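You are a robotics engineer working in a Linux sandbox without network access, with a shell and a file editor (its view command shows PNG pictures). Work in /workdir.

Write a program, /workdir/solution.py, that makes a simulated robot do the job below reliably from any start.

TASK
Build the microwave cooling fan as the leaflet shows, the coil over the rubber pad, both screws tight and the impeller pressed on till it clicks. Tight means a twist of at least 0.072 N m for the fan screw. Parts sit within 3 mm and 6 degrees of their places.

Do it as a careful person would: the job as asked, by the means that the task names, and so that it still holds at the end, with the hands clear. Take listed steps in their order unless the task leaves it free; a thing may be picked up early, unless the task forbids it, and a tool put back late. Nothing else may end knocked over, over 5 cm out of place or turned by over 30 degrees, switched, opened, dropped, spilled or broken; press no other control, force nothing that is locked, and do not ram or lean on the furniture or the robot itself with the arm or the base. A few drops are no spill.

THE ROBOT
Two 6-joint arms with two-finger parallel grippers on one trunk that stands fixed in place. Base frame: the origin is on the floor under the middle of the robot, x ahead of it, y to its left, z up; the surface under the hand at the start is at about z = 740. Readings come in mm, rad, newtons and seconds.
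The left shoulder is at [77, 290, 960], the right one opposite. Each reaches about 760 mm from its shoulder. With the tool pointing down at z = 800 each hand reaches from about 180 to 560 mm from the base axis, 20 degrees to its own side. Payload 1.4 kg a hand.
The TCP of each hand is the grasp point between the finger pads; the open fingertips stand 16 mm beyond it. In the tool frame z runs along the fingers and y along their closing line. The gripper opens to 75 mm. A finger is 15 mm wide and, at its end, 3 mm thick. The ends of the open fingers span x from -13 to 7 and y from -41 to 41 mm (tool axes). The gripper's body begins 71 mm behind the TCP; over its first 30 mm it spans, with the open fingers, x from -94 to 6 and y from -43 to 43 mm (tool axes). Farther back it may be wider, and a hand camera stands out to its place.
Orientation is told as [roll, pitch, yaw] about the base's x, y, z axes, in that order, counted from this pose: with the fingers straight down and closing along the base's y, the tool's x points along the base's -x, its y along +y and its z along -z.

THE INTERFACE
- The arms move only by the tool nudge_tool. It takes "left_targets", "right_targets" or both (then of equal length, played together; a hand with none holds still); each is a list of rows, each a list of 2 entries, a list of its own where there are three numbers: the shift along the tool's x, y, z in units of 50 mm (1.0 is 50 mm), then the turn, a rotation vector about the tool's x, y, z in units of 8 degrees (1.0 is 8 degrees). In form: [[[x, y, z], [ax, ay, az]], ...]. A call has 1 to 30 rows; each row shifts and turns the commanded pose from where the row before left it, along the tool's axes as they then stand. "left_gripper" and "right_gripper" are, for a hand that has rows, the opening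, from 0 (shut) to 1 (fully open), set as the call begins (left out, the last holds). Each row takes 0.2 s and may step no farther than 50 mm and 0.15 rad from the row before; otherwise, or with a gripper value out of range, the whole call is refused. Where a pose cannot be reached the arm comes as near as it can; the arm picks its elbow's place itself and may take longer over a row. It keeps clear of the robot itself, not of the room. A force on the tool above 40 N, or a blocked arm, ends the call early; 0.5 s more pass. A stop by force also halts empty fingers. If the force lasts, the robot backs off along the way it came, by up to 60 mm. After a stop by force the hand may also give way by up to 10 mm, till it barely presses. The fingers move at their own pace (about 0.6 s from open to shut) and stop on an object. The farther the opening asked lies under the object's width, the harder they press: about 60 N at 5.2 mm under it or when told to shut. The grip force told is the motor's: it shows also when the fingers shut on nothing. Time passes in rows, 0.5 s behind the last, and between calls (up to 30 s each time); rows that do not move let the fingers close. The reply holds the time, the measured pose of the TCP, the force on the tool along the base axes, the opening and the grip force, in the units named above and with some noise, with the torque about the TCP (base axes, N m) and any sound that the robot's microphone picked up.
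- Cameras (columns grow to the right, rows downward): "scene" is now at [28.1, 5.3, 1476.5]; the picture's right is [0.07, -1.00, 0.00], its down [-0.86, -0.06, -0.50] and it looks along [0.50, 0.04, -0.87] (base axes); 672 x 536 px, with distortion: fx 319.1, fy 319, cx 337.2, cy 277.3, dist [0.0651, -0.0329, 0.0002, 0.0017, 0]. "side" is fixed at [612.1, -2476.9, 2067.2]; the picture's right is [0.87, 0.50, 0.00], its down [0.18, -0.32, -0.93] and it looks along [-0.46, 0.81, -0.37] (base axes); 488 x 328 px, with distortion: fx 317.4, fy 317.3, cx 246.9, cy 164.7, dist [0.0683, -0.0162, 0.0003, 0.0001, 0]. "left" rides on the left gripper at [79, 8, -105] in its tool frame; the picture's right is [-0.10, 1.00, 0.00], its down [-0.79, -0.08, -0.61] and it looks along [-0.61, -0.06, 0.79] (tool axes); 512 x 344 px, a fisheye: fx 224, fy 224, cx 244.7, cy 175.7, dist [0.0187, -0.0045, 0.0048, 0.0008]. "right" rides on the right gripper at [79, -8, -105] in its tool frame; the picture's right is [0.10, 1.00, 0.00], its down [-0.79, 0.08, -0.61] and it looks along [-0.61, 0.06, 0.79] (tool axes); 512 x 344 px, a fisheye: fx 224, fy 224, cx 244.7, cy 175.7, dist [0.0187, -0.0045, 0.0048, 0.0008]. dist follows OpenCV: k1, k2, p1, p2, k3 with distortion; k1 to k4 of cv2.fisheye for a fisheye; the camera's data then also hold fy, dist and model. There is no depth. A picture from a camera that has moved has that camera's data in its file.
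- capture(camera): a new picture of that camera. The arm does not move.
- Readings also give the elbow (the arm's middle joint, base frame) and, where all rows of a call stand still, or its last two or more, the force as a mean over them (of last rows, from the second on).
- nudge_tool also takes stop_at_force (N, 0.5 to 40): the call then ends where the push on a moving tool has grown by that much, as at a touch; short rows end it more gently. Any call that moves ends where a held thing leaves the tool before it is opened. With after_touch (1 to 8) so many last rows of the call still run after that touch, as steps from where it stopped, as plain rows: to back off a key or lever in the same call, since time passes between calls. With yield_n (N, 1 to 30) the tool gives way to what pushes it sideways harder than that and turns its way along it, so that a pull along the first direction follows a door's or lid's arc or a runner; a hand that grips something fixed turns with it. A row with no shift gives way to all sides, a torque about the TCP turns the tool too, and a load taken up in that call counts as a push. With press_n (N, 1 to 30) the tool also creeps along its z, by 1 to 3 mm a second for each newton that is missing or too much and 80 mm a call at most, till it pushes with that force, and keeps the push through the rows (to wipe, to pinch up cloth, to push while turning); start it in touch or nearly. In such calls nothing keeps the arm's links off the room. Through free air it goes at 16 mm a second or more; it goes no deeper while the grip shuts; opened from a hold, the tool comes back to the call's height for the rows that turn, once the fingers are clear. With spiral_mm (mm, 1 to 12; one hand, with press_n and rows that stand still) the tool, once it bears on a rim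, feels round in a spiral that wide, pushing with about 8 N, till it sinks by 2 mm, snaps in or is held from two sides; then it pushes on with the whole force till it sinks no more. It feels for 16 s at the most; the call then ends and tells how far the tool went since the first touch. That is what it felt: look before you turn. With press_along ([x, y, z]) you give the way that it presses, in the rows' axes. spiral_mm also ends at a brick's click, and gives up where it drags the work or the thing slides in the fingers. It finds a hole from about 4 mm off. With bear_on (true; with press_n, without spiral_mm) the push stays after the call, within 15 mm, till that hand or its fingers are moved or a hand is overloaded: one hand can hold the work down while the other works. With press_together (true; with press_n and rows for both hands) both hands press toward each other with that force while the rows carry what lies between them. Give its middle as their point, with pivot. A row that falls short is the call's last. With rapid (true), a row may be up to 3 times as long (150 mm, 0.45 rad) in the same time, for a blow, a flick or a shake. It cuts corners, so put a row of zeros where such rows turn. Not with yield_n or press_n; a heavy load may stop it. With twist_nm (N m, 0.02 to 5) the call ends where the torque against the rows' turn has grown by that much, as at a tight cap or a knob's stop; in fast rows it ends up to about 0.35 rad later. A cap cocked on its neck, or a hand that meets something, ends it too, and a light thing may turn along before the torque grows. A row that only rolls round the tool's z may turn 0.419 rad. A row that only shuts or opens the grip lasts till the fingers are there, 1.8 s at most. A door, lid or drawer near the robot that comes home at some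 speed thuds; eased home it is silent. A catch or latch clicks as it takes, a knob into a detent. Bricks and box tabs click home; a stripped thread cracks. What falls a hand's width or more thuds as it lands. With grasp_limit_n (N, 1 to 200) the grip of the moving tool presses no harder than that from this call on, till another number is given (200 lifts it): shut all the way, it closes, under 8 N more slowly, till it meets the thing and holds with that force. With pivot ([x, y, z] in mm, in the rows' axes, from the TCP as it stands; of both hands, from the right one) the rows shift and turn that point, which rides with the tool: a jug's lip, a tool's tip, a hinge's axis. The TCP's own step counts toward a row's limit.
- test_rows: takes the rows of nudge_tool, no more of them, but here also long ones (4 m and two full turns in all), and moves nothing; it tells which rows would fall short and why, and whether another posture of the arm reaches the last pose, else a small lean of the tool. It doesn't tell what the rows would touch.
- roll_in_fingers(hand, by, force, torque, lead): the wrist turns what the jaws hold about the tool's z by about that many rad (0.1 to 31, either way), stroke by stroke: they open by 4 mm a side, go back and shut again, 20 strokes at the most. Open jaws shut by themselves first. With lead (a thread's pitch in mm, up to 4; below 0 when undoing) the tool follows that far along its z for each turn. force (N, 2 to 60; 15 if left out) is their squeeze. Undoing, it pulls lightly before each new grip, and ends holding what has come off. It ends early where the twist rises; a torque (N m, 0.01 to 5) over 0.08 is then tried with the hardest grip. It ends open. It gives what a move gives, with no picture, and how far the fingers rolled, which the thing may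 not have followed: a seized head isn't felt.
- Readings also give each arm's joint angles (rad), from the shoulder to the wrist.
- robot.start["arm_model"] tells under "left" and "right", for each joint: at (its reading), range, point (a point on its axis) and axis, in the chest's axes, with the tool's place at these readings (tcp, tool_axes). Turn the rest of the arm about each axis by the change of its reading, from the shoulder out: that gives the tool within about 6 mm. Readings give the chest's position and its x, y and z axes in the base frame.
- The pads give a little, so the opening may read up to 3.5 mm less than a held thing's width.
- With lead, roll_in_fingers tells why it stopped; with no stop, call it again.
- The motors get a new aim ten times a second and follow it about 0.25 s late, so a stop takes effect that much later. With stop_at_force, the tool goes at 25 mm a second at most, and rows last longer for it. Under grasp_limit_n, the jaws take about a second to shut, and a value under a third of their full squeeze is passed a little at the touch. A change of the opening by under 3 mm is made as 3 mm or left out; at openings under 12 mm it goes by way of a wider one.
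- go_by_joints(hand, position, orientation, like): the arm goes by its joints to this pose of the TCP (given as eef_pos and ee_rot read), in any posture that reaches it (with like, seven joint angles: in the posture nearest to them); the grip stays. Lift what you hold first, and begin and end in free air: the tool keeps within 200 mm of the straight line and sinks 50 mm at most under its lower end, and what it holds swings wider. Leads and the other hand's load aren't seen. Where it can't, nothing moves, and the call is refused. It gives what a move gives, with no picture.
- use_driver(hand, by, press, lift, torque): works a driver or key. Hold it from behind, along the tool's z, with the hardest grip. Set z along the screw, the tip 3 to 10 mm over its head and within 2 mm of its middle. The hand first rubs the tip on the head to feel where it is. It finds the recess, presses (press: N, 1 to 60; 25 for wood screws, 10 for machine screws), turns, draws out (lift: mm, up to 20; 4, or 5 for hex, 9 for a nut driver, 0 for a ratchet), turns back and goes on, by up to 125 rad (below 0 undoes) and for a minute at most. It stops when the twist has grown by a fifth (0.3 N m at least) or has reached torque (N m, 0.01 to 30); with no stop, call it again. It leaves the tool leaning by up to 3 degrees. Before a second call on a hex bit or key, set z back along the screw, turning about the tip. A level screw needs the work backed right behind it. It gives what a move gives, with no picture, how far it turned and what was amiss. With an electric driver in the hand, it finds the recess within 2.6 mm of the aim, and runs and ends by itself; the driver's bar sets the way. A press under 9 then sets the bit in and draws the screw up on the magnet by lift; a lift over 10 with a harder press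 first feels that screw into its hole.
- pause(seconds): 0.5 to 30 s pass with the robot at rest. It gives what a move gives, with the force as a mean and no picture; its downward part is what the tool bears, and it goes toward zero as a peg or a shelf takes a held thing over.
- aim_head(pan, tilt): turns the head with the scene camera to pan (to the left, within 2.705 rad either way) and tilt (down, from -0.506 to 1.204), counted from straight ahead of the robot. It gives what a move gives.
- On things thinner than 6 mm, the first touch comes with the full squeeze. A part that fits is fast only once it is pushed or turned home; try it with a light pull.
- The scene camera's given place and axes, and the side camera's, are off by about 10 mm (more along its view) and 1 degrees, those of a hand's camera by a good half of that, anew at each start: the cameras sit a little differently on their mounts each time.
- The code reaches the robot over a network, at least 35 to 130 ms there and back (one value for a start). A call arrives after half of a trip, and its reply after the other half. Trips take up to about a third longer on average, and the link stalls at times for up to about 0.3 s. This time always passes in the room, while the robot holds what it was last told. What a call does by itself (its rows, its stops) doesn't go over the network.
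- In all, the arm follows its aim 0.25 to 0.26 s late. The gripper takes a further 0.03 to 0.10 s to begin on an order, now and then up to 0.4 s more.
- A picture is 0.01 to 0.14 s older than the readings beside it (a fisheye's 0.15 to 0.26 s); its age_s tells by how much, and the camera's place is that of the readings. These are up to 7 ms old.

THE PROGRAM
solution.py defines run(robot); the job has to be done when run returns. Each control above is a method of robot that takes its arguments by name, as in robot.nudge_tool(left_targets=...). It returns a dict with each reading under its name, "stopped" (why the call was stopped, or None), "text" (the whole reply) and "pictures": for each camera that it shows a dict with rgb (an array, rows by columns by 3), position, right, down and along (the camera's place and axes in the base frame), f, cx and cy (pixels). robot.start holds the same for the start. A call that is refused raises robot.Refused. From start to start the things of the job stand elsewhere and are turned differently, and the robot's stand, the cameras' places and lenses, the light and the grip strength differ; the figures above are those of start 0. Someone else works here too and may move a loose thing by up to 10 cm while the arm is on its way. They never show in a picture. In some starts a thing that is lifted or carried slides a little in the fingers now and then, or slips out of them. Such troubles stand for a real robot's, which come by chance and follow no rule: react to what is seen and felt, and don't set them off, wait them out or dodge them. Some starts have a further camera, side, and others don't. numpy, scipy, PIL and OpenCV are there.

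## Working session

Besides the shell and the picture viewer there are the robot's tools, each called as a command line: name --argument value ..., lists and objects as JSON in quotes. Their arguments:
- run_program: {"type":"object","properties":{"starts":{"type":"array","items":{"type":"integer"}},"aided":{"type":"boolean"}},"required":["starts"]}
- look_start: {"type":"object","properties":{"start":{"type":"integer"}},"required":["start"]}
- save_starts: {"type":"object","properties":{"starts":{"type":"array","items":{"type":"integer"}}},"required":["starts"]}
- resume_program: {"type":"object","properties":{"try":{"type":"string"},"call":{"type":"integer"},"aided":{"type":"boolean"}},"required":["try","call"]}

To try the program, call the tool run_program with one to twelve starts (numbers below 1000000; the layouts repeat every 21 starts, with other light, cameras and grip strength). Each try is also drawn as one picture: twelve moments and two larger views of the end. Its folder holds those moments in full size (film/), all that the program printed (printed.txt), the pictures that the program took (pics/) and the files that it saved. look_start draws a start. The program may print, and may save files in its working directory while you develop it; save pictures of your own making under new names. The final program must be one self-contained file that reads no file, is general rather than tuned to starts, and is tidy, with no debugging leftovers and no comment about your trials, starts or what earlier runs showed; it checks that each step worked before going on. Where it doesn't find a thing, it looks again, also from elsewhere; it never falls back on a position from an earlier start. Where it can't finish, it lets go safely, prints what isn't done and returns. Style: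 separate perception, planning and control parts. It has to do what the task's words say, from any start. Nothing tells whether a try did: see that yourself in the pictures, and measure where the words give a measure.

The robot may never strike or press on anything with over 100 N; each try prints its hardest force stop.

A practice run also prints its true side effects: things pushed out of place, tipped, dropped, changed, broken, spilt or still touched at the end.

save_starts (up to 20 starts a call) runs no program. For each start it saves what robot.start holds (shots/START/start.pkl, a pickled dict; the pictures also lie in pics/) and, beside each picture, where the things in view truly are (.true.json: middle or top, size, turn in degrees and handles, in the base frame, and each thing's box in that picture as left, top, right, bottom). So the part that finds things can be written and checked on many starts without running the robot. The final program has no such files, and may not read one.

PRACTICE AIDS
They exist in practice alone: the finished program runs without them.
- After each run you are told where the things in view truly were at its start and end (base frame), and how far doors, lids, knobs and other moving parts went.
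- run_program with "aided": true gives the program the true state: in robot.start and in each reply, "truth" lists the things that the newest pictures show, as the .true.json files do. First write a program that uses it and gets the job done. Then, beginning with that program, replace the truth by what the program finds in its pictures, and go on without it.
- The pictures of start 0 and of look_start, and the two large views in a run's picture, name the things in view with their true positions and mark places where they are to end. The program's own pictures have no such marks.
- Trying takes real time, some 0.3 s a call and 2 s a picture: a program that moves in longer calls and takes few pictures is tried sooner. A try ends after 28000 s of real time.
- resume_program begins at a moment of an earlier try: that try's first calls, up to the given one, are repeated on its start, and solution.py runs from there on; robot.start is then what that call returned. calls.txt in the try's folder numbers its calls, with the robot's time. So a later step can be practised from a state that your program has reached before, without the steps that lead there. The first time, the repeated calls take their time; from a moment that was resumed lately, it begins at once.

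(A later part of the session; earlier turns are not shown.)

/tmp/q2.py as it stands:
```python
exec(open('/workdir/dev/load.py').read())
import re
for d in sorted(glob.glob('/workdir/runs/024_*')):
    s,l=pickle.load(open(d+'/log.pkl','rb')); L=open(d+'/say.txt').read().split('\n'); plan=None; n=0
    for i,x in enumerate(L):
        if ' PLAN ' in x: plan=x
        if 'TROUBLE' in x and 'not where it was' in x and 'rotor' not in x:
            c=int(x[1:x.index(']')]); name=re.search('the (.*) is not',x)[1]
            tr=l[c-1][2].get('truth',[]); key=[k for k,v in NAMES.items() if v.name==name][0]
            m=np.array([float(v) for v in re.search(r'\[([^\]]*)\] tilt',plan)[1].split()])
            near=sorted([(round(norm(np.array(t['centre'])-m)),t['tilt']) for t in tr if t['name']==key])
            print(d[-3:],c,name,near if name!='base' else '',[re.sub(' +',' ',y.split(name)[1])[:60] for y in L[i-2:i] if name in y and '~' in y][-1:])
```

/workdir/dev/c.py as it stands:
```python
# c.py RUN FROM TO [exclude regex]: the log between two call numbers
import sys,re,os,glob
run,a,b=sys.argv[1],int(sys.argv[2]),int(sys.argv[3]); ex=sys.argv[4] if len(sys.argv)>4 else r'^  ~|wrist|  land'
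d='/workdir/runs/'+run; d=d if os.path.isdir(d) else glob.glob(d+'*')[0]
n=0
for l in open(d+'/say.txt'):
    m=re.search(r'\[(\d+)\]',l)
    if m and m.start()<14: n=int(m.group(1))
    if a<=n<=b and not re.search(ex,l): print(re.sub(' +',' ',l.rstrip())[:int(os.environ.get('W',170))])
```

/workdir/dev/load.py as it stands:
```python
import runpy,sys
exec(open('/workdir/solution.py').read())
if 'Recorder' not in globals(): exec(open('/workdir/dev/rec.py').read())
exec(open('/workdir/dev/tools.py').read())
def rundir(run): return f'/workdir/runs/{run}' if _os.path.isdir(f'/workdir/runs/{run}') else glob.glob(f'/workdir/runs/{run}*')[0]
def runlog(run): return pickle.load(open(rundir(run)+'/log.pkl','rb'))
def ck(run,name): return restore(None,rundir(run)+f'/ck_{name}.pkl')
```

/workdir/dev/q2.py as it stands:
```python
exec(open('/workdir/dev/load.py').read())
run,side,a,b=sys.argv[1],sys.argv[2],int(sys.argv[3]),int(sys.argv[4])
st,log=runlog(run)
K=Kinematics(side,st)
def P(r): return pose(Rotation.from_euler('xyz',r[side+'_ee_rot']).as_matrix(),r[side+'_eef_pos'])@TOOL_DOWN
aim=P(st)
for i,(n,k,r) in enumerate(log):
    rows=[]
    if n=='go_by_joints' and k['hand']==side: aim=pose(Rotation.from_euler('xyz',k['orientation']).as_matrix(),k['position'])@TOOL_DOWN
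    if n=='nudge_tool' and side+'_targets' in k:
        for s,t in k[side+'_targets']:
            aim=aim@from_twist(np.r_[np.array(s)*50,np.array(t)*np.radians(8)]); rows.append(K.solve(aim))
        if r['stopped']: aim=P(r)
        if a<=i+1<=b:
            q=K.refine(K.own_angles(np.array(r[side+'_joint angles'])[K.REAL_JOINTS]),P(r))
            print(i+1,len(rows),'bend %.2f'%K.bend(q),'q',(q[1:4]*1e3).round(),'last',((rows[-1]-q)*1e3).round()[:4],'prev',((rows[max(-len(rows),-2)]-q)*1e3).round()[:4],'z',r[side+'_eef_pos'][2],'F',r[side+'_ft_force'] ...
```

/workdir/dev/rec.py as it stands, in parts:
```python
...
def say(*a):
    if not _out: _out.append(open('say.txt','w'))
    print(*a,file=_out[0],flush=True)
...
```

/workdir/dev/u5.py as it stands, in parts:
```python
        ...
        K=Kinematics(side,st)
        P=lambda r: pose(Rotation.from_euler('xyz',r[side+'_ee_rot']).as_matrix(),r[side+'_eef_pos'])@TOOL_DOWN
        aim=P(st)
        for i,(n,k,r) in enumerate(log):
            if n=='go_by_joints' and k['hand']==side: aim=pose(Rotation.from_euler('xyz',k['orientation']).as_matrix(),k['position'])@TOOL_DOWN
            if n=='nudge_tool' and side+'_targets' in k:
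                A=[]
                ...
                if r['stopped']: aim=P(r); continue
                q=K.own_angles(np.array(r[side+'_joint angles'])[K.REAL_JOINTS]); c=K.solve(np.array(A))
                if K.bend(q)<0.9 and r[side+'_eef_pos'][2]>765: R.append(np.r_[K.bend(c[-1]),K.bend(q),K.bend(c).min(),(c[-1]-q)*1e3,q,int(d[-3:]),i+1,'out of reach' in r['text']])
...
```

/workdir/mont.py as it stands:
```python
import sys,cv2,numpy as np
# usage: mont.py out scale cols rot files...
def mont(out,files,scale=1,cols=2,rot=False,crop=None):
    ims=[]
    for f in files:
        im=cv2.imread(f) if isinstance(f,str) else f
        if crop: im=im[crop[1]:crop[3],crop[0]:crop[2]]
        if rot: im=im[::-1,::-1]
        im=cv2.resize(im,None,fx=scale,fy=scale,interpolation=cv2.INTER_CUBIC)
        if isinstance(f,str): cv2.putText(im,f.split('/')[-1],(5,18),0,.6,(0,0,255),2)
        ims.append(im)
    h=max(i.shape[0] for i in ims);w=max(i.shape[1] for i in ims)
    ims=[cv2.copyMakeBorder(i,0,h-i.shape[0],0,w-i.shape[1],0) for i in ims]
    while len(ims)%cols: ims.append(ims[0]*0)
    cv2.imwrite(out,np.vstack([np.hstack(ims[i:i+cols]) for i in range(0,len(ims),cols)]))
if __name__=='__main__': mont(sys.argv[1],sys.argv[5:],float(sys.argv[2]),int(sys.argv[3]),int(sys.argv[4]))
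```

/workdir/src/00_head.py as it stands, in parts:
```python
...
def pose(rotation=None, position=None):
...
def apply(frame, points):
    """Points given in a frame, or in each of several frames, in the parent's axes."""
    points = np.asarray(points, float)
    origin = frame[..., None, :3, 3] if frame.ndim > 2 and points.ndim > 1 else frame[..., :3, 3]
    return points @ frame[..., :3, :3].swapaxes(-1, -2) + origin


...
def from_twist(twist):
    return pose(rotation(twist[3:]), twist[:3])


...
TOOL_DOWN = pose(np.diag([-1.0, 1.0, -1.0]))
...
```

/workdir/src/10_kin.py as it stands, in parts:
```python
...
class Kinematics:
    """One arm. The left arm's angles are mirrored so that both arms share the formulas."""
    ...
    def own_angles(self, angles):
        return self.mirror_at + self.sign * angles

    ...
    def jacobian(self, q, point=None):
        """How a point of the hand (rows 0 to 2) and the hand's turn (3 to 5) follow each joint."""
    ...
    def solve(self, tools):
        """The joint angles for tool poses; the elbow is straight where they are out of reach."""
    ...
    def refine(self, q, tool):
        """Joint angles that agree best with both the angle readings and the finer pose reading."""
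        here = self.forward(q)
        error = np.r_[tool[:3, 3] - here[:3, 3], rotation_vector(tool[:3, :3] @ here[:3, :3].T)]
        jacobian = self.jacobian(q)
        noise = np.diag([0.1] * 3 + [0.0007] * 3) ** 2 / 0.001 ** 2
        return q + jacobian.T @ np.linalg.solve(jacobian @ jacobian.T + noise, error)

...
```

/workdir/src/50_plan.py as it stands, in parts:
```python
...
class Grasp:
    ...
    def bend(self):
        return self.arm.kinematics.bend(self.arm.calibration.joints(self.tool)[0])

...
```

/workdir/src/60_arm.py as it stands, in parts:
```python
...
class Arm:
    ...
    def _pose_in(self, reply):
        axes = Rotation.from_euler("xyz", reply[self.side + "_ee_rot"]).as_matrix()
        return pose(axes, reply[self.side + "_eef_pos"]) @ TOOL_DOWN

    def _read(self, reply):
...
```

```bash
cd /workdir; export W=230; python dev/c.py 026_start268 590 611 'wrist|  land'; python dev/q2.py 026_start268 left 596 611 | cut -c1-150; cat dev/s.py
```

```text
 down [590] 31.9 -> 13.5
 down [592] 13.5 -> 1.7
 down [594] 1.7 -> 7.8
 [595] t1051 back [ 9.2 -7.3 31.9] end [-10.4 6. ] held 7.7 low -14.2 twist -0.007 left 19.0 (z74 y-157 t0) (z75 y148 t0)
 [598] t1057 back [0.8 0.3 1.4] end [1.6 0.7] held 7.7 low 2.0 twist -0.037 left 18.2 (z73 y155 t0) (z75 y148 t0)
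 >> [599] nudge_tool left hand out of reach, approached as far as the arm can: row 4 (row 4: the arm can't take that pose from this posture; short by 10.0 mm and 0.227 rad)
 >> [600] nudge_tool left hand out of reach, approached as far as the arm can: row 4 (row 4: the arm can't take that pose from this posture; short by 4.0 mm and 0.14 rad)
 >> [601] nudge_tool left hand out of reach, approached as far as the arm can: row 5 (row 5: the arm can't take that pose from this posture; short by 6.0 mm and 0.052 rad)
 SLIP [602]
 ~ [605] base q0.91 n130 d [-0. -2.7 -1.4] [ 3 2 -14]
 >> [606] nudge_tool left hand out of reach, approached as far as the arm can: row 2 (row 2: the arm can't take that pose from this posture; short by 10.0 mm and 0.175 rad)
 >> [607] nudge_tool left hand out of reach, approached as far as the arm can: row 3 (row 3: joint 6 at its end (1 is at the shoulder); short by 2.0 mm and 0.087 rad)
 >> [608] nudge_tool left hand out of reach, approached as far as the arm can: row 1 (row 1: joint 6 at its end (1 is at the shoulder); short by 5.0 mm and 0.105 rad)
 >> [609] nudge_tool left hand out of reach, approached as far as the arm can: row 1 (row 1: joint 6 at its end (1 is at the shoulder); short by 9.0 mm and 0.105 rad)
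 down [610] 45.7 -> 96.6
 SLIP [611]
596 8 bend 0.07 q [1302.  307. 1266.] last [-3. 12. -5. 16.] prev [-3. 12. -5. 16.] z 837.5 F [-3.6, 2.1, 0.9] | 
597 6 bend 0.10 q [1293.  340. 1220.] last [ -3.  17. -38.  29.] prev [ -3.  17. -38.  49.] z 834.1 F [3.6, -2.5, 3.2] | 
598 8 bend 0.09 q [1297.  330. 1222.] last [ -2.  13. -44.  47.] prev [ -2.  13. -44.  47.] z 834.7 F [4.3, -1.3, 1.3] | 
599 8 bend 0.06 q [1303.  304. 1210.] last [ -2.   7. -18.  61.] prev [ -2.   7. -18.  61.] z 839.2 F [-2.6, 1.5, -1.0] | OOR
600 11 bend 0.06 q [1313.  301. 1222.] last [ -0. -10.  15.  20.] prev [ -0. -10.  15.  43.] z 835.4 F [-0.4, 0.9, 0.0] | OOR
601 8 bend 0.06 q [1327.  295. 1238.] last [  1. -28.  15.  29.] prev [  1. -28.  15.  55.] z 830.0 F [3.5, -3.3, -0.7] | OOR
602 12 bend 0.15 q [1215.  387. 1196.] last [ -1.  65. -72.  73.] prev [ -1.  65. -72.  73.] z 865.2 F [-0.6, 0.2, 0.6] | 
603 4 bend 0.17 q [1213.  415. 1230.] last [ -3. -24. -13. -34.] prev [ -4.  -6. -26. -21.] z 860.1 F [-3.0, 1.6, -2.0] | 
604 1 bend 0.15 q [1217.  387. 1239.] last [ -3. -28.  14. -43.] prev [ -3. -28.  14. -43.] z 866.3 F [1.7, -0.7, -1.0] | 
606 12 bend 0.10 q [1226.  339. 1286.] last [ -0.  54. -24. -22.] prev [ -0.  54. -24. -22.] z 877.2 F [-3.7, 3.2, 0.8] | OOR
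607 19 bend 0.10 q [1227.  337. 1366.] last [  4. -26.  13.  -6.] prev [  4. -26.  13.  23.] z 877.0 F [-3.3, 2.6, -0.2] | OOR
608 8 bend 0.08 q [1228.  322. 1374.] last [  5. -23.  24.  29.] prev [  5. -23.  24.  55.] z 880.6 F [-1.7, 0.6, 0.7] | OOR
609 8 bend 0.07 q [1249.  314. 1385.] last [  7. 105.  25.   1.] prev [  7. 105.  25.   1.] z 870.4 F [2.2, -0.8, 0.2] | OOR
610 2 bend 0.26 q [1047.  503. 1302.] last [   4.  175. -181.   85.] prev [   4.  241. -173.   84.] z 929.5 F [2.4, -1.2, -0.2] | 
611 13 bend 0.38 q [ 840.  616. 1118.] last [ 17. 181. -98.  85.] prev [ 17. 181. -98.  85.] z 998.8 F [-7.5, 3.7, -4.0] | 
# s.py RUN COLS SIZE PAD pattern call[-call]... : raw + overlay of stored sightings
exec(open('/workdir/dev/load.py').read())
run,cols,size,pad,pat=sys.argv[1],int(sys.argv[2]),int(sys.argv[3]),int(sys.argv[4]),sys.argv[5]
ims=[]
for a in sys.argv[6:]:
    c=[int(x) for x in a.split('-')]
    for f in sorted(glob.glob(rundir(run)+'/seen/*.pkl')):
        n=int(_os.path.basename(f)[:4])
        if c[0]<=n<=c[-1]:
            tag,sight,fit,before=restore(None,f)
            if pat in tag:
                im=draw([(sight,fit.frame)],size=size,pad=pad); cv2.putText(im,'[%d]'%n+tag,(2,12),0,.42,(0,0,255),1); ims.append(im)
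mont('/workdir/v/a.png',ims,1.0,cols)
```

```bash
cd /workdir; rm -f v/a.png; cat dev/m.py; R=026 python dev/m.py 3 0.85 257:419 249:468 249:670 233:325 233:235 233:240
```

```text
import sys,glob,cv2
sys.path.insert(0,'/workdir')
from mont import mont
# m.py COLS SCALE start:call[-call][/tag] ... (run from env R)
import os,pickle
R=os.environ.get('R','024'); ims=[]
for a in sys.argv[3:]:
    s,c=a.split(':'); c=[int(x) for x in c.split('-')]
    for f in sorted(glob.glob(f'/workdir/runs/{R}_start{s}/seen/*.jpg')):
        if c[0]<=int(os.path.basename(f)[:4])<=c[-1]: ims.append(cv2.imread(f))
mont('/workdir/v/a.png',ims,float(sys.argv[2]),int(sys.argv[1]))
```

View /workdir/v/a.png

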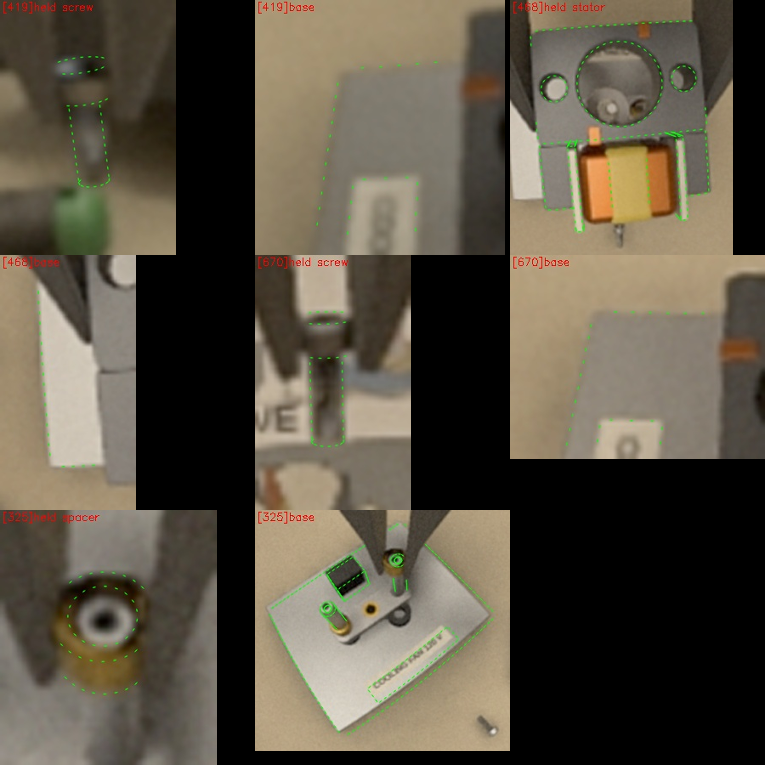

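```bash
cd /workdir; export W=150; python dev/c.py 026_start233 192 243 'wrist|  land'; rm -f v/a.png; R=026 python dev/m.py 6 0.7 233:228-242
```

```text
 [192] contact above -0.5
 ~ [192] resight grommet q0.59 n86 d [ 2.8 2.3 -0.4] [0 0 0] colour 0.76
 [192] in hand error [-1.55 0.75 1.13]
 [193] closed 15.6 9.2 N [ 2.78 -0. 19.38]
 [194] lifted 15.6 9.5 N
 ~ [196] held grommet q0.33 n50 d [ 0.1 -0. 0.1] [0 1 0] [ 2.84 -0. 19.45]
 ~ [196] base q0.75 n312 d [-1.1 -1.4 0.7] [-1 11 5]
 [196] look: off entry [ 1.33 -0.32 18.34] turn [-9. -6. -6.] open 15.6
 ~ [198] held grommet q0.37 n51 d [-0.2 -0. -0.2] [0 2 0] [ 2.68 -0.02 19.23]
 ~ [198] base q0.73 n312 d [-0.1 0.2 0.8] [-2 11 -1]
 [198] look: off entry [ 0.42 -0.97 6.37] turn [ 0. -1. 2.] open 15.6
 [202] trim miss 2.65 probe 0.0 dip depth 1.6 [-0.81 -2.61]
 [203] rub depth 1.9 [-0.91 -2.83]
 ~ [204] held grommet q0.32 n52 d [ 0.3 -0. 0.4] [0 0 0] [ 2.99 -0.03 19.65]
 ~ [204] base q0.77 n282 d [ 0.2 1.4 -0.9] [ 3 10 0]
 [204] look: off entry [-2.01 -3.01 -0.8 ] turn [ -8. 4. -38.] open 15.6
 ~ [207] held grommet q0.27 n52 d [ 0.1 -0. 0.1] [0 0 0] [ 3.67 -0.13 18.82]
 ~ [207] base q0.76 n284 d [-0.2 -1.2 0.7] [-1 11 1]
 [207] look: off entry [0.14 0.46 0.25] turn [-1. -4. -3.] open 15.6
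 [210] trim miss 0.39 probe 0.0 dip depth 2.5 [0.15 0.81]
 [211] rub depth 3.4 [0.37 0.53]
 ~ [212] held grommet q0.29 n52 d [0.1 0. 0.1] [0 0 0] [ 3.74 -0.12 18.91]
 ~ [212] base q0.77 n280 d [ 0.3 0.5 -0.6] [ 1 12 -4]
 [212] look: off entry [-0.06 0.92 -2.29] turn [ 5. 6. 16.] open 15.6
 ~ [215] held grommet q0.33 n55 d [0.2 0. 0.2] [0 0 0] [ 5.63 -0.29 16.43]
 ~ [215] base q0.74 n307 d [-0.4 -0.5 0.3] [-3 12 2]
 [215] look: off entry [ 0.36 -1.13 4.63] turn [-4. -8. -4.] open 15.6
 [219] trim miss 1.28 probe 1.3 dip depth 1.6 [-0.38 -2.81]
 [220] rub depth 2.2 [-1.25 -3.12]
 ~ [221] held grommet q0.30 n55 d [ 0.4 -0. 0.5] [0 0 0] [ 5.99 -0.3 16.91]
 ~ [221] base q0.76 n283 d [ 0.3 1.3 -0.5] [ 3 12 0]
 [221] look: off entry [-2.15 -3.07 -2.11] turn [-18. -6. -46.] open 15.6
 ~ [224] held grommet q0.29 n59 d [0.1 0. 0.1] [0 0 0] [ 7.67 -0.5 14.57]
 ~ [224] base q0.75 n311 d [-0.2 -1.9 0.5] [-2 12 -1]
 [224] look: off entry [ 1.71 -0.26 5.92] turn [-8. -7. 2.] open 15.6
 [227] trim miss 0.49 probe -1.3 dip depth 2.6 [0.66 2.06]
 [228] rub depth 2.7 [0.66 1.14]
 ~ [229] held grommet q0.27 n59 d [ 0. -0. 0.1] [0 1 0] [ 7.71 -0.52 14.62]
 ~ [229] base q0.77 n281 d [ 0.4 1.3 -0.8] [ 1 12 0]
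 [229] look: off entry [-0.48 1.2 -1.46] turn [10. 19. 31.] open 15.6
 ~ [232] held grommet q0.30 n65 d [ 0.1 -0. 0.2] [0 0 0] [ 8.9 -0.67 13.07]
 ~ [232] base q0.76 n312 d [-0.1 -0.8 0.5] [-3 11 2]
 [232] look: off entry [ 1.91 -1.52 6.2 ] turn [ -5. -12. 1.] open 15.6
 [236] trim miss 1.97 probe 2.4 dip depth 11.9 [-3.49 -2.86]
 ~ [237] held grommet q0.31 n64 d [-0.2 -0. -0.2] [ 0 -1 0] [ 8.74 -0.67 12.86]
 ~ [237] base q0.74 n302 d [ 0. 0.7 -0.9] [ 2 13 2]
 [237] look: off entry [ -3.87 -2.89 -10.3 ] turn [-13. 10. -54.] open 15.6
 [238] seat [-4.1 -2.99 3.6 ] [-0.3, -0.4, 4.5]
 ~ [239] held grommet q0.24 n63 d [-0.2 0. -0.2] [0 1 0] [ 8.57 -0.62 12.61]
 ~ [239] base q0.68 n219 d [ 0.5 1.8 -0.5] [ 6 14 2]
 [239] look: off entry [ -5.85 -3.06 -56.55] turn [-6. 5. -8.] open 15.6
 ~ [243] base q0.73 n295 d [-0.7 -1.6 0.7] [-2 10 -3]
 ~ [243] built grommet q0.21 n63 d [0. 0. 0.] [0 0 0] colour 0.16
 truth: base [528.0, -120.0, 776.0] 75.0 0 grommet(-22 -3 17 y-99 t0) grommet(15 -14 17 y-71 t0)
CHECKPOINT 2 call 243 t 433.0 cpu 31
[243] PLAN flat bridge right cost 1.0 [341.78 5.97 744.34] tilt 0.20 0.20 J6 0.9 -0.9 bend 1.40 0.93 grip 18
```

View /workdir/v/a.png

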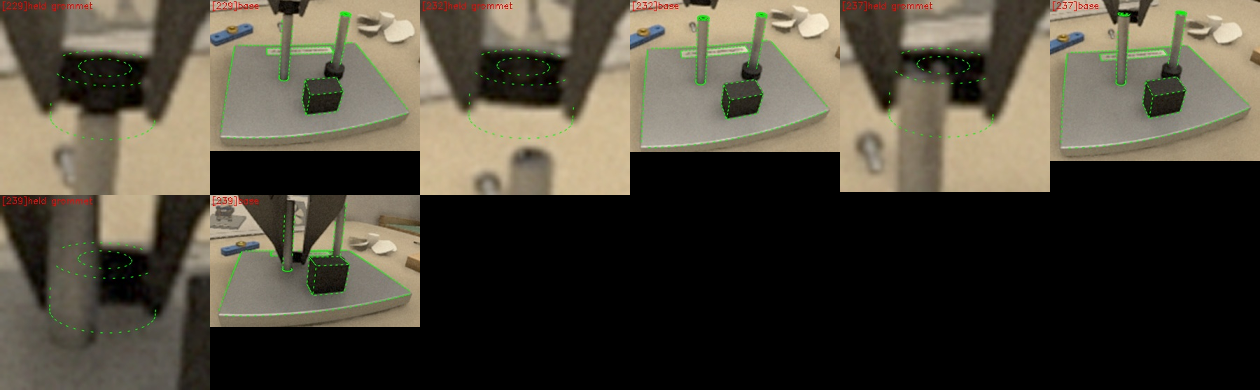

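```bash
cd /workdir; export W=130; python dev/c.py 026_start233 68 110 'wrist|  land|base q'; python dev/c.py 026_start233 184 192 'wrist|base q';rm -f v/a.png; python dev/s.py 026_start233 6 210 14 grommet 70-95 185-204
```

```text
[68] PLAN grommet right cost 0.5 [399.35 -30.37 745.63] tilt 0.00 0.00 J6 -1.6 1.6 bend 1.28 1.06 grip 18
 ~ [70] resight grommet q0.77 n87 d [ 1.9 2.9 -0. ] [0 0 0] colour 0.59
 ~ [72] resight grommet q0.67 n87 d [-0.3 1.2 0.1] [0 0 0] colour 0.64
 [75] contact above 0.6
 ~ [75] resight grommet q0.70 n86 d [-0.4 0.4 -0. ] [0 0 0] colour 0.66
 [75] in hand error [2.62 0.21 0.14]
 ~ [78] resight grommet q0.70 n87 d [ 0.3 -0.1 -0. ] [0 0 0] colour 0.71
 [81] contact above 0.2
 ~ [81] resight grommet q0.73 n86 d [-0.4 0.5 -0.1] [0 0 0] colour 0.66
 [81] in hand error [2.2 0.27 0.07]
 [82] closed 15.6 9.2 N [ 2.27 -0. 16.57]
 [83] lifted 15.6 9.4 N
 ~ [86] held grommet q0.55 n51 d [-0. -0. 0.1] [0 0 0] [ 2.27 -0.03 16.66]
 [86] look: off entry [-0.29 3.61 21.64] turn [-6. 2. -1.] open 15.6
 ~ [88] held grommet q0.66 n50 d [0. 0. 0.] [ 0 -1 0] [ 2.29 0.02 16.69]
 [88] look: off entry [0.7 0.08 6.99] turn [-9. -3. 4.] open 15.6
 [92] trim miss 2.23 probe 0.0 dip depth 0.4 [-1.4 -2.36]
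 [93] rub depth 4.6 [-2.52 -3. ]
 ~ [94] held grommet q0.15 n57 d [-0. 0. -0.2] [0 0 0] [ 2.25 0.02 16.47]
 [94] look: off entry [-1.59 -0.37 -3.75] turn [ 6. 22. -64.] open 17.2
 ~ [97] held grommet q0.32 n61 d [-0.1 0. -0.8] [0 0 0] [ 4.26 -0.23 12.4 ]
 [97] look: off entry [ 0.25 -1.89 5.97] turn [-10. -10. -1.] open 17.2
 [100] trim miss 0.43 probe 0.0 dip depth 0.9 [-0.02 1.24]
 [101] rub depth 3.2 [1.89 0.83]
 ~ [102] held grommet q0.34 n61 d [-0.1 -0. -0.5] [0 0 0] [ 4.18 -0.23 11.9 ]
 [102] look: off entry [ 1.33 1.43 -1.49] turn [ 9. -18. 23.] open 17.2
 ~ [105] held grommet q0.39 n61 d [ 0. -0. 0.1] [0 1 0] [ 5.03 -0.36 10.69]
 [105] look: off entry [0.24 0.5 1.8 ] turn [ 3. -7. -5.] open 17.2
 [109] trim miss 1.74 probe 1.3 dip depth -0.1 [-0.32 0.51]
 [110] rub depth -0.2 [0.48 0.71]
 ~ [184] built grommet q0.65 n43 d [0. 0.1 0. ] [0 0 0] colour 0.56
 truth: base [528.0, -120.0, 776.0] 75.0 0 grommet(-22 -3 17 y-99 t0)
CHECKPOINT 1 call 184 t 340.4 cpu 29
[184] PLAN grommet right cost 2.1 [598.05 7.53 745.32] tilt 0.60 0.60 J6 -0.0 1.3 bend 0.58 1.04 grip 18
 ~ [186] resight grommet q0.72 n87 d [ 5.9 0.4 -0.3] [0 0 0] colour 0.72
 land [187] [2.66 3.05 5.29] bend 0.51
 land [189] [-0.89 0.47 2.42] bend 0.56
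 ~ [190] resight grommet q0.29 n86 d [-2.1 0.1 -0.1] [0 0 0] colour 0.48
 [192] contact above -0.5
 ~ [192] resight grommet q0.59 n86 d [ 2.8 2.3 -0.4] [0 0 0] colour 0.76
 [192] in hand error [-1.55 0.75 1.13]
```

View /workdir/v/a.png

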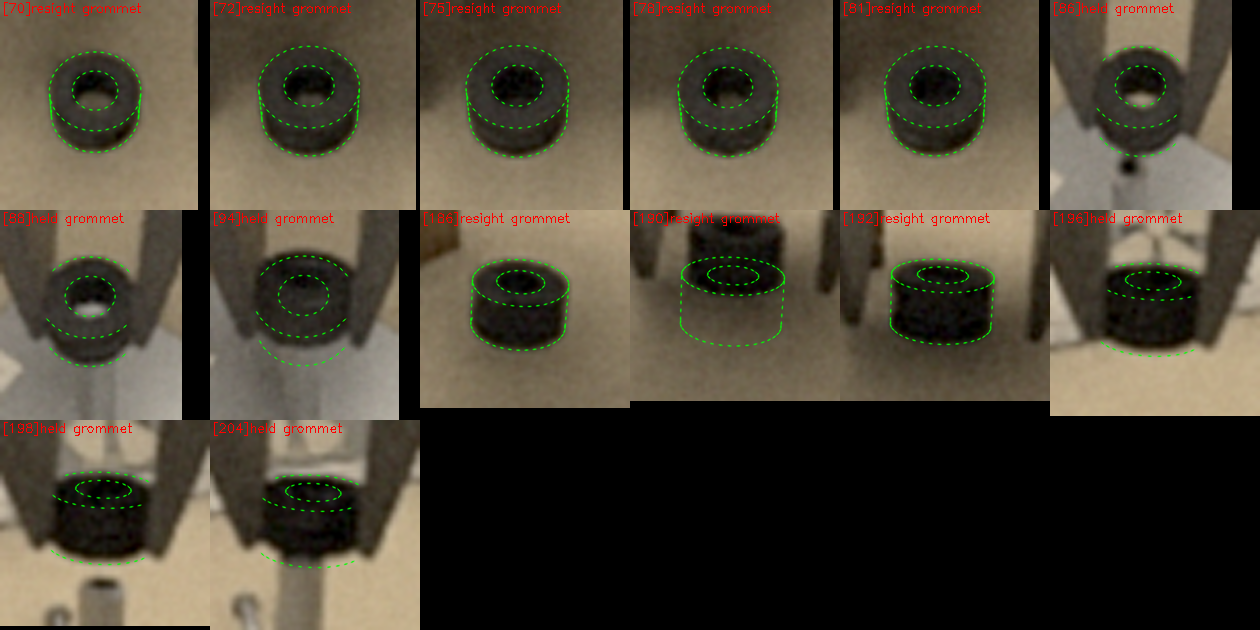

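```bash
cd /workdir; export W=170; python dev/c.py 026_start233 87 110 'base q|held|look' | head -24; python dev/c.py 026_start233 186 202 'base q|held|look'; sed -n 1,75p src/30_picture.py
```

```text
 land [87] [-1.14 0.84 2.5 ] bend 0.91
 wrist [89] right [ 0. 15. 76.] short [0. 5.1 7.3] lead [-0. 22. 16.] creep [ 1.2 0.1 -2.5] rest [3. 1. 1.]
 wrist [90] right [ 0. -20. -81.] short [-0. -0.3 -2.5] lead [-0. 23. 18.] creep [-1.6 1.5 0.4] rest [1. 1. 5.]
 wrist [91] right [ 0. 24. 78.] short [-0. 1.2 -2. ] lead [-0. 23. 17.] creep [ 3.3 -0.9 2. ] rest [ 4. -2. 4.]
 [92] trim miss 2.23 probe 0.0 dip depth 0.4 [-1.4 -2.36]
 [93] rub depth 4.6 [-2.52 -3. ]
 land [96] [-0.83 -0.61 1.18] bend 0.92
 wrist [98] right [ 0. -4. 0.] short [-0. 0.2 -0. ] lead [ 0. 23. -0.] creep [ 0.3 0.2 -2.6] rest [-1. -0. 1.]
 wrist [99] right [ 0. -3. -24.] short [-0. -3. 0.6] lead [ 0. 24. 17.] creep [ 1. 1.3 -1.2] rest [-2. -1. 5.]
 [100] trim miss 0.43 probe 0.0 dip depth 0.9 [-0.02 1.24]
 [101] rub depth 3.2 [1.89 0.83]
 land [104] [-0.91 0.58 -0.91] bend 0.91
 wrist [106] right [ 0. 16. 38.] short [-0. 15. 5.5] lead [ 0. 24. 16.] creep [-0.9 -0.9 2.6] rest [-3. -3. 7.]
 wrist [107] right [ 0. 15. 44.] short [-0. 15.4 8.7] lead [ 0. 27. 18.] creep [ 0.7 -0.8 1.3] rest [-2. -1. 3.]
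 wrist [108] right [ 0. 16. 55.] short [-0. 15.3 3.1] lead [ 0. 30. 20.] creep [-0.2 0.3 -1.6] rest [-3. -0. 1.]
 [109] trim miss 1.74 probe 1.3 dip depth -0.1 [-0.32 0.51]
 [110] rub depth -0.2 [0.48 0.71]
 ~ [186] resight grommet q0.72 n87 d [ 5.9 0.4 -0.3] [0 0 0] colour 0.72
 land [187] [2.66 3.05 5.29] bend 0.51
 land [189] [-0.89 0.47 2.42] bend 0.56
 ~ [190] resight grommet q0.29 n86 d [-2.1 0.1 -0.1] [0 0 0] colour 0.48
 [192] contact above -0.5
 ~ [192] resight grommet q0.59 n86 d [ 2.8 2.3 -0.4] [0 0 0] colour 0.76
 [192] in hand error [-1.55 0.75 1.13]
 [193] closed 15.6 9.2 N [ 2.78 -0. 19.38]
 [194] lifted 15.6 9.5 N
 land [197] [ 0.32 -0.04 1.54] bend 1.15
 wrist [199] right [ 0. 7. 34.] short [ 0. -6. -0.8] lead [ 3. 28. 21.] creep [ 1.6 0.7 -0.9] rest [-4. 3. -3.]
 wrist [200] right [ 0. -23. -44.] short [ 0. -5.2 1.2] lead [ 3. 27. 20.] creep [-1.3 -1.6 2.4] rest [-6. 2. -2.]
 wrist [201] right [ 0. 21. 66.] short [-0. -1.8 2.2] lead [ 3. 25. 21.] creep [-0.2 1.2 -2.7] rest [-4. 4. -5.]
 [202] trim miss 2.65 probe 0.0 dip depth 1.6 [-0.81 -2.61]

# ======================================================================
# Perception: pictures and edge fits
# ======================================================================

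class Picture:
    """One picture of a hand's fisheye camera, with the arm's state when it was taken."""

    RIM = 246
    BORDER = 3
    TONE_STEPS = (0.02, 0.005, 0.005)

    def __init__(self, data, arm):
        self.arm, self.joints, self.opening = arm, arm.joints, arm.opening
        self._values = self._tool = None
        self.rgb = data["rgb"]
        self.size = np.array(self.rgb.shape[1::-1])
        self.focal = np.array([data["f"], data["fy"]])
        self.centre = np.array([data["cx"], data["cy"]])
        self.distortion = np.r_[np.asarray(data["dist"])[::-1], 1.0]

    @property
    def tool(self):
        if self._values is not self.arm.calibration.values:
            self._values, self._tool = self.arm.calibration.values, self.arm.calibration.tool(self.joints)
        return self._tool

    @property
    def camera(self):
        return self.tool @ self.arm.calibration.mount

    @property
    @lru_cache(maxsize=10)
    def smooth(self):
        return cv2.GaussianBlur(self.rgb.astype(np.float32), (0, 0), 0.6)

    @property
    def coarse_rays(self):
        """The pixels of every fourth row and column, and their rays."""
        pixels = np.stack(np.meshgrid(*(np.arange(1.5, n, 4) for n in self.size)), -1)
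        return pixels, self.rays(pixels)

    @cached_property
    def clear(self):
        """1 for the pixels that look past the hand, else 0."""
        (pixels, rays), mount = self.coarse_rays, self.arm.calibration.mount
        hidden = Hand.shape(round(self.opening)).hides(mount[:3, 3], apply(mount, 200 * rays.reshape(-1, 3)), 1.5)
        clear = self.inside(pixels) & ~hidden.reshape(pixels.shape[:2])
        return cv2.resize(clear.astype(np.uint8), self.size, interpolation=cv2.INTER_NEAREST)

    @property
    def logarithms(self):
        """The logarithms of each pixel's brightness, red to green and blue to green."""
        return np.log(self.smooth + 6) @ np.float32([[1 / 3, 1, 0], [1 / 3, -1, -1], [1 / 3, 0, 1]])

    @property
    def on_bench(self):
        """Which of the coarse pixels look at the table's plane within the arms' reach."""
        camera = self.camera
        ways = self.coarse_rays[1] @ camera[:3, :3].T
        spots = camera[:3, 3] + ways * (TABLE_Z - camera[2, 3]) / np.minimum(ways[..., 2:], -1e-3)
        return (np.abs(spots[..., :2] - (480, 0)) < (260, 450)).all(-1) & (self.clear[2::4, 2::4] > 0)

    @cached_property
    def tones(self):
        """Brightness, redness and blueness against the bare table nearby, as three planes of bytes."""
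        logarithms, on_bench, tint = self.logarithms, self.on_bench, self.arm.calibration.table_tint
        coarse = logarithms[2::4, 2::4]
        for _ in range(3):
            bare = (on_bench * np.exp(-(norm(coarse[..., 1:] - tint) / 0.035) ** 4)).astype(np.float32) + 1e-6
            tint = ((coarse[..., 1:] * bare[..., None]).sum((0, 1)) + 200 * tint) / (bare.sum() + 200)
        light = cv2.GaussianBlur(bare * coarse[..., 0], (0, 0), 5) + 0.01 * np.average(coarse[..., 0], weights=bare)
        light = cv2.resize(light / (cv2.GaussianBlur(bare, (0, 0), 5) + 0.01), self.size)
        return [np.clip(128.5 + (logarithms[..., channel] - table) / step, 0, 255).astype(np.uint8)
                for channel, (table, step) in enumerate(zip((light, *tint), self.TONE_STEPS))]
```

```bash
cd /workdir; cat dev/load.py; cat > dev/q3.py <<'E'
# q3.py RUN SIDE A B [rows]: joints (mrad) after each call, change, and lead of the last command
exec(open('/workdir/dev/load.py').read())
run,side,a,b=sys.argv[1],sys.argv[2],int(sys.argv[3]),int(sys.argv[4])
st,log=runlog(run)
K=Kinematics(side,st)
def P(r): return pose(Rotation.from_euler('xyz',r[side+'_ee_rot']).as_matrix(),r[side+'_eef_pos'])@TOOL_DOWN
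aim=P(st); q0=None
f=lambda v:' '.join('%4.0f'%x for x in v*1e3)
for i,(n,k,r) in enumerate(log):
    rows=[]
    if n=='capture' and a<=i+1<=b: print(i+1,'capture',[x for x in r if x!='text'][:6], r['text'][:150].replace('\n','|'))
    if n=='go_by_joints' and k['hand']==side: aim=pose(Rotation.from_euler('xyz',k['orientation']).as_matrix(),k['position'])@TOOL_DOWN
    if n=='nudge_tool' and side+'_targets' in k:
        for s,t in k[side+'_targets']:
            aim=aim@from_twist(np.r_[np.array(s)*50,np.array(t)*np.radians(8)]); rows.append(K.solve(aim))
        if r['stopped']: aim=P(r)
        q=K.refine(K.own_angles(np.array(r[side+'_joint angles'])[K.REAL_JOINTS]),P(r))
        if a<=i+1<=b:
            print(i+1,'%2d'%len(rows),'b%.2f'%K.bend(q),'moved',f(q-q0),'| lead',f(rows[-1]-q))
            if len(sys.argv)>5:
                for w in rows: print('        ',f(w-q0))
        q0=q
E
python dev/q3.py 026_start233 right 87 93; python dev/q3.py 026_start233 right 187 202
```

```text
import runpy,sys
exec(open('/workdir/solution.py').read())
if 'Recorder' not in globals(): exec(open('/workdir/dev/rec.py').read())
exec(open('/workdir/dev/tools.py').read())
def rundir(run): return f'/workdir/runs/{run}' if _os.path.isdir(f'/workdir/runs/{run}') else glob.glob(f'/workdir/runs/{run}*')[0]
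def runlog(run): return pickle.load(open(rundir(run)+'/log.pkl','rb'))
def ck(run,name): return restore(None,rundir(run)+f'/ck_{name}.pkl')
87  7 b0.91 moved   -4   22   19  -48   -3   -6 | lead    1    2   -3   -2   -4    1
88 capture ['stopped', 'taken', 'truth'] taken
89  7 b0.91 moved    1    0   -2    0   12   71 | lead    3   -5    3   -2    1    7
90  7 b0.91 moved   -2    2    0    1  -22  -81 | lead    3   -6    4   -3   -2   -1
91  7 b0.91 moved    3   -1    2    1   24   82 | lead    2   -6    1   -4   -2   -1
92  5 b0.91 moved   -5   15    5   -5   -0   -1 | lead    2   54    5   13   11   -0
93 17 b0.90 moved   -2   14   -9    4   -0   -5 | lead    4   40   13   10   11    5
187  7 b0.51 moved   -9   80  -65  -37   -5   -6 | lead   -2    7   -7   11    1    2
188  5 b0.54 moved    1   -3   23   15   -0    0 | lead   -1   -3  -36    1    0    3
189  6 b0.56 moved   -2  -15   23  -37    1   -2 | lead   -3   14  -16   10   -1    3
190 capture ['stopped', 'taken', 'truth'] taken
191  5 b0.55 moved    3   19   -8    2   -0    3 | lead   -3   44    9   13   -1    1
192 capture ['stopped', 'taken', 'truth'] taken
193  1 b0.55 moved   -1    1    0   -1   -7    1 | lead   -2   43    8   14    6   -0
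194  8 b0.52 moved    0  -29  -36   76    0   -1 | lead   -2  -10   -3   -6   -1    4
195 16 b1.14 moved  -30 -499  622  152  541  998 | lead    1   -1   -9    5    1    1
196 capture ['stopped', 'taken', 'truth'] taken
197  6 b1.15 moved   -3   20   14  -31   -6  -12 | lead   -0   -4    7  -13    1    5
198 capture ['stopped', 'taken', 'truth'] taken
199  7 b1.15 moved    2    1   -1    1   14   36 | lead   -2   -0   -8    1   -6    1
200  7 b1.15 moved   -1   -2    2   -2  -20  -47 | lead   -3    1   -9    2   -4    4
201  7 b1.15 moved   -0    1   -3    3   25   65 | lead   -0    0   -7   -1   -2    4
202  5 b1.15 moved   -0   21    3   -5   -3    0 | lead   -0   52    1   20  -12   -0
```

```bash
cd /workdir; cat > dev/q4.py <<'E'
# q4.py RUN CK SIDE A B: replay the arm's estimate
exec(open('/workdir/dev/load.py').read())
run,c,side,a,b=sys.argv[1],sys.argv[2],sys.argv[3],int(sys.argv[4]),int(sys.argv[5])
st,log=runlog(run); crew=ck(run,c); arm=[x for x in crew.arms if x.side==side][0]
n0=[int(l.split()[3]) for l in open(rundir(run)+'/say.txt') if l.startswith('CHECKPOINT %s '%c)][0]
f=lambda v:' '.join('%5.1f'%x for x in v*1e3)
last=None
for i,(n,k,r) in list(enumerate(log))[n0:b]:
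    if n=='go_by_joints' and k['hand']==side: arm.aim=pose(Rotation.from_euler('xyz',k['orientation']).as_matrix(),k['position'])@TOOL_DOWN; arm._read(r)
    if n=='nudge_tool' and side+'_targets' in k:
        for s,t in k[side+'_targets']: arm.aim=arm.aim@from_twist(np.r_[np.array(s)*50,np.array(t)*np.radians(8)])
        if r['stopped']: arm.aim=arm._pose_in(r)
        arm._read(r)
        p=apply(arm.tool,(2.3,0,16.7))
        if i+1>=a and last is not None: print(i+1,'dq',f(arm.joints-last[0]),'dp',(p-last[1]).round(2),'lin',(arm.kinematics.jacobian(arm.joints,p)[:3]@(arm.joints-last[0])).round(2),'sense',arm.sense.round(1))
        last=arm.joints,p
print(arm.kinematics.jacobian(arm.joints,p)[:3].round()); print(arm.calibration.values.round(3))
E
python dev/q4.py 026_start233 g right 87 93; python dev/q4.py 026_start233 1 right 197 202; cat src/40_calib.py | sed -n 1,60p
```

```text
87 dq  -2.0  21.4  20.4 -47.6  -3.0  -5.0 dp [  3.19   0.23 -14.53] lin [  2.94   0.22 -14.6 ] sense [-1.  1.  1. -1. -1. -1.]
89 dq  -0.3   0.5  -2.9  -0.0  10.1  68.9 dp [ 4.25 -1.15  0.06] lin [2.17 0.36 0.45] sense [-0.2  1.  -1.  -0.8  1.   1. ]
90 dq  -0.3   1.6   0.3   0.5 -20.0 -78.8 dp [-4.59  2.6   0.07] lin [-2.28  0.64 -0.59] sense [-1.  1.  1.  1. -1. -1.]
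91 dq   0.4  -0.9   2.1   0.8  22.6  80.3 dp [ 3.61 -3.25 -1.11] lin [ 1.33 -1.6  -0.33] sense [ 1. -1.  1.  1.  1.  1.]
92 dq  -1.7  11.8   4.7  -4.7  -1.0  -0.1 dp [-1.65 -0.96 -6.41] lin [-1.79 -1.11 -6.45] sense [-1.   1.   1.  -1.   0.5 -0.8]
93 dq  -2.8  14.4  -9.2   2.8  -0.0  -5.3 dp [ 0.23 -1.27 -4.18] lin [ 0.31 -1.41 -4.21] sense [-1.   1.  -1.   1.   0.2 -1. ]
[[-132. -148. -307. -251.   48.   13.]
 [ 451.  -39.  -81.  -66. -178.   30.]
 [   0. -449. -243.    3.  -12.    1.]]
[-0.06 -0.01 -0.01  0.12 -0.02  0.01 -0.    0.    0.    0.01  0.02 -0.   -0.97  0.23 -0.12 -0.   -0.   -0.    0.24 -0.52 -4.82  0.   -0.01 -0.  ]
197 dq  -2.6  20.3  13.5 -29.4  -4.1 -10.6 dp [  0.22  -0.8  -12.18] lin [  0.3   -1.1  -12.02] sense [-1.  1.  1. -1. -1. -1.]
199 dq   0.3   0.5  -0.1  -0.9  13.3  34.8 dp [ 1.86 -0.67  0.55] lin [ 0.74 -0.06  0.14] sense [ 0.1  1.  -1.   0.9  1.   1. ]
200 dq   0.1  -1.6   2.5  -1.2 -18.2 -45.5 dp [-2.66  1.19 -0.91] lin [-1.11  0.36 -0.35] sense [-0.8 -1.   1.  -1.  -1.  -1. ]
201 dq  -0.3   1.2  -2.8   1.7  22.8  63.7 dp [ 3.5  -1.37  1.44] lin [ 1.49 -0.28  0.68] sense [-0.9  1.  -1.   1.   1.   1. ]
202 dq   0.0  18.4   2.3  -5.6  -0.2   0.8 dp [-1.61 -0.8  -9.06] lin [-1.79 -0.99 -9.01] sense [-0.9  1.   1.  -1.  -1.   1. ]
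[[-176. -126. -288. -213.   59.   -3.]
 [ 464.  -76. -175. -129. -167.   55.]
 [   0. -468. -284.  -47.   82.  -22.]]
[-0.06 -0.01 -0.01  0.12 -0.02  0.01 -0.    0.    0.    0.01  0.02 -0.   -0.97  0.23 -0.12 -0.   -0.   -0.    0.24 -0.52 -5.52  0.   -0.01 -0.  ]

# ======================================================================
# Perception: calibration
# ======================================================================

class Calibration:
    """Where the hand and its camera truly are for given readings."""

    OFFSET, FLEX, HAND, ROOT = slice(0, 6), slice(6, 12), slice(12, 18), slice(18, 24)
    USUAL = np.r_[np.zeros(6), 0, 0.0006, 0.001, 0.010, 0.015, 0, np.zeros(12)]
    SPREAD = np.r_[0.03, 0.02, 0.02, 0.04, 0.03, 0.06, 1e-6, 4e-4, 4e-4, 0.004, 0.004, 1e-6,
                   0.8, 0.6, 0.6, 0.004, 0.007, 0.004, 1.0, 1.0, 3.0, 0.004, 0.007, 1e-6]
    JOINT_NOISE = 0.0013

    def __init__(self, kinematics, mount):
        self.kinematics, self.mount = kinematics, mount
        self.values = self.USUAL.copy()
        self.table_tint = None

    def _trunk(self, values):
        return shift(*self.kinematics.root) @ from_twist(values[self.ROOT]) @ shift(*-self.kinematics.root)

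    def tool(self, q, values=None, torques=None):
        v = self.values if values is None else values
        torques = self.kinematics.gravity_torques(q) if torques is None else torques
        flange = self.kinematics.forward(q + v[self.OFFSET] + v[self.FLEX] * torques)
        return self._trunk(v) @ flange @ from_twist(v[self.HAND])

    def joints(self, tools):
        """The readings that bring the hand to these poses, and their margins from the limits."""
        v = self.values
        q = self.kinematics.solve(inverse(self._trunk(v)) @ tools @ inverse(from_twist(v[self.HAND])))
        read = q - v[self.OFFSET] - v[self.FLEX] * self.kinematics.gravity_torques(q)
        return read, np.where(self.kinematics.bend(q) > 1e-6, self.kinematics.margin(read), -1.0)

    def lower(self, by):
        """Notes that the hand is this much lower than was thought."""
        self.values = self.values - by * np.eye(len(self.values))[self.ROOT][2]

    def find_mount(self, pictures):
        """Places the camera on the hand by the outlines of the fingers."""
        sights = [Sight(p, Hand.shape(round(p.opening, 1)), self.mount) for p in pictures]
        steps = lattice(1.5, 16, 13, 20)
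        best = steps[sum(scan(s, np.eye(4), steps) for s in sights).argmax()]
        fit = fit_pose(sights, shift(*best), spread(6, 0.006), expected=np.eye(4))
        if fit.quality < 0.5:
            raise Failed("the hand's camera does not show the fingers clearly")
        self.mount = inverse(fit.frame) @ self.mount

    def find_tint(self, pictures):
        """Takes the commonest tint on the bench for the table's, as this camera shows it."""
        tints = np.vstack([p.logarithms[2::4, 2::4, 1:][p.on_bench] for p in pictures])
        counts, *edges = np.histogram2d(*tints.T, bins=np.arange(-0.7, 0.7, 0.01))
        peak = np.unravel_index(cv2.GaussianBlur(counts, (0, 0), 1.2).argmax(), counts.shape)
        self.table_tint = edges[0][list(peak)] + 0.005


@dataclass
class Sighting:
    """A thing's pose in a camera's frame, and the covariance of that pose."""
```

```bash
cd /workdir; ls runs/026_start233/pics | head -6; ls runs/026_start233/pics | wc -l; cat runs/026_start233/pics/$(ls runs/026_start233/pics | grep json | grep -v true | sed -n 30p) | head -c 900; echo; grep -n "jacobian(" src/*.py | grep -v "^src/10_kin" | cut -c1-170
```

```text
000_left.json
000_left.png
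000_right.json
000_right.png
000_scene.json
000_scene.png
504
{"position": [503.0, -105.1, 1078.9], "right": [-0.5744, -0.812, -0.1035], "down": [-0.7744, 0.4981, 0.3901], "along": [-0.2651, 0.3043, -0.9149], "f": 224.0, "cx": 244.7, "cy": 175.7, "fy": 224.0, "dist": [0.0187, -0.0045, 0.0048, 0.0008], "model": "fisheye", "age_s": 0.234}
src/40_calib.py:80:        jacobians = calibration.kinematics.jacobian(joints, frames[index, :3, 3]) * Calibration.JOINT_NOISE
src/50_plan.py:60:    return calibration.tool(joints[k] + SHOULDER * (1 - shares[k]) * height / calibration.kinematics.jacobian(joints[k])[2, 1])
src/55_swing.py:27:        effects = arm.kinematics.jacobian(path, pads)[:, :2, 3:5]
src/60_arm.py:19:        weight = 9.81e-3 * self.kinematics.jacobian(q)[2] / self.STIFFNESS
src/60_arm.py:237:        return SHOULDER * depth / -self.kinematics.jacobian(self.joints)[2, 1]
src/60_arm.py:241:        return self.kinematics.jacobian(q, apply(self.kinematics.forward(q), Hand.PAD))[:3].T @ force * 1e-3 / Slack.STIFFNESS
src/60_arm.py:255:            q = q + SHOULDER * (height - place[2]) / self.kinematics.jacobian(q, place)[2, 1]
src/60_arm.py:261:        return self.calibration.tool(q + SHOULDER * gap / self.kinematics.jacobian(q)[2, 1])
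src/60_arm.py:277:            effects = self.kinematics.jacobian(q, target)
```

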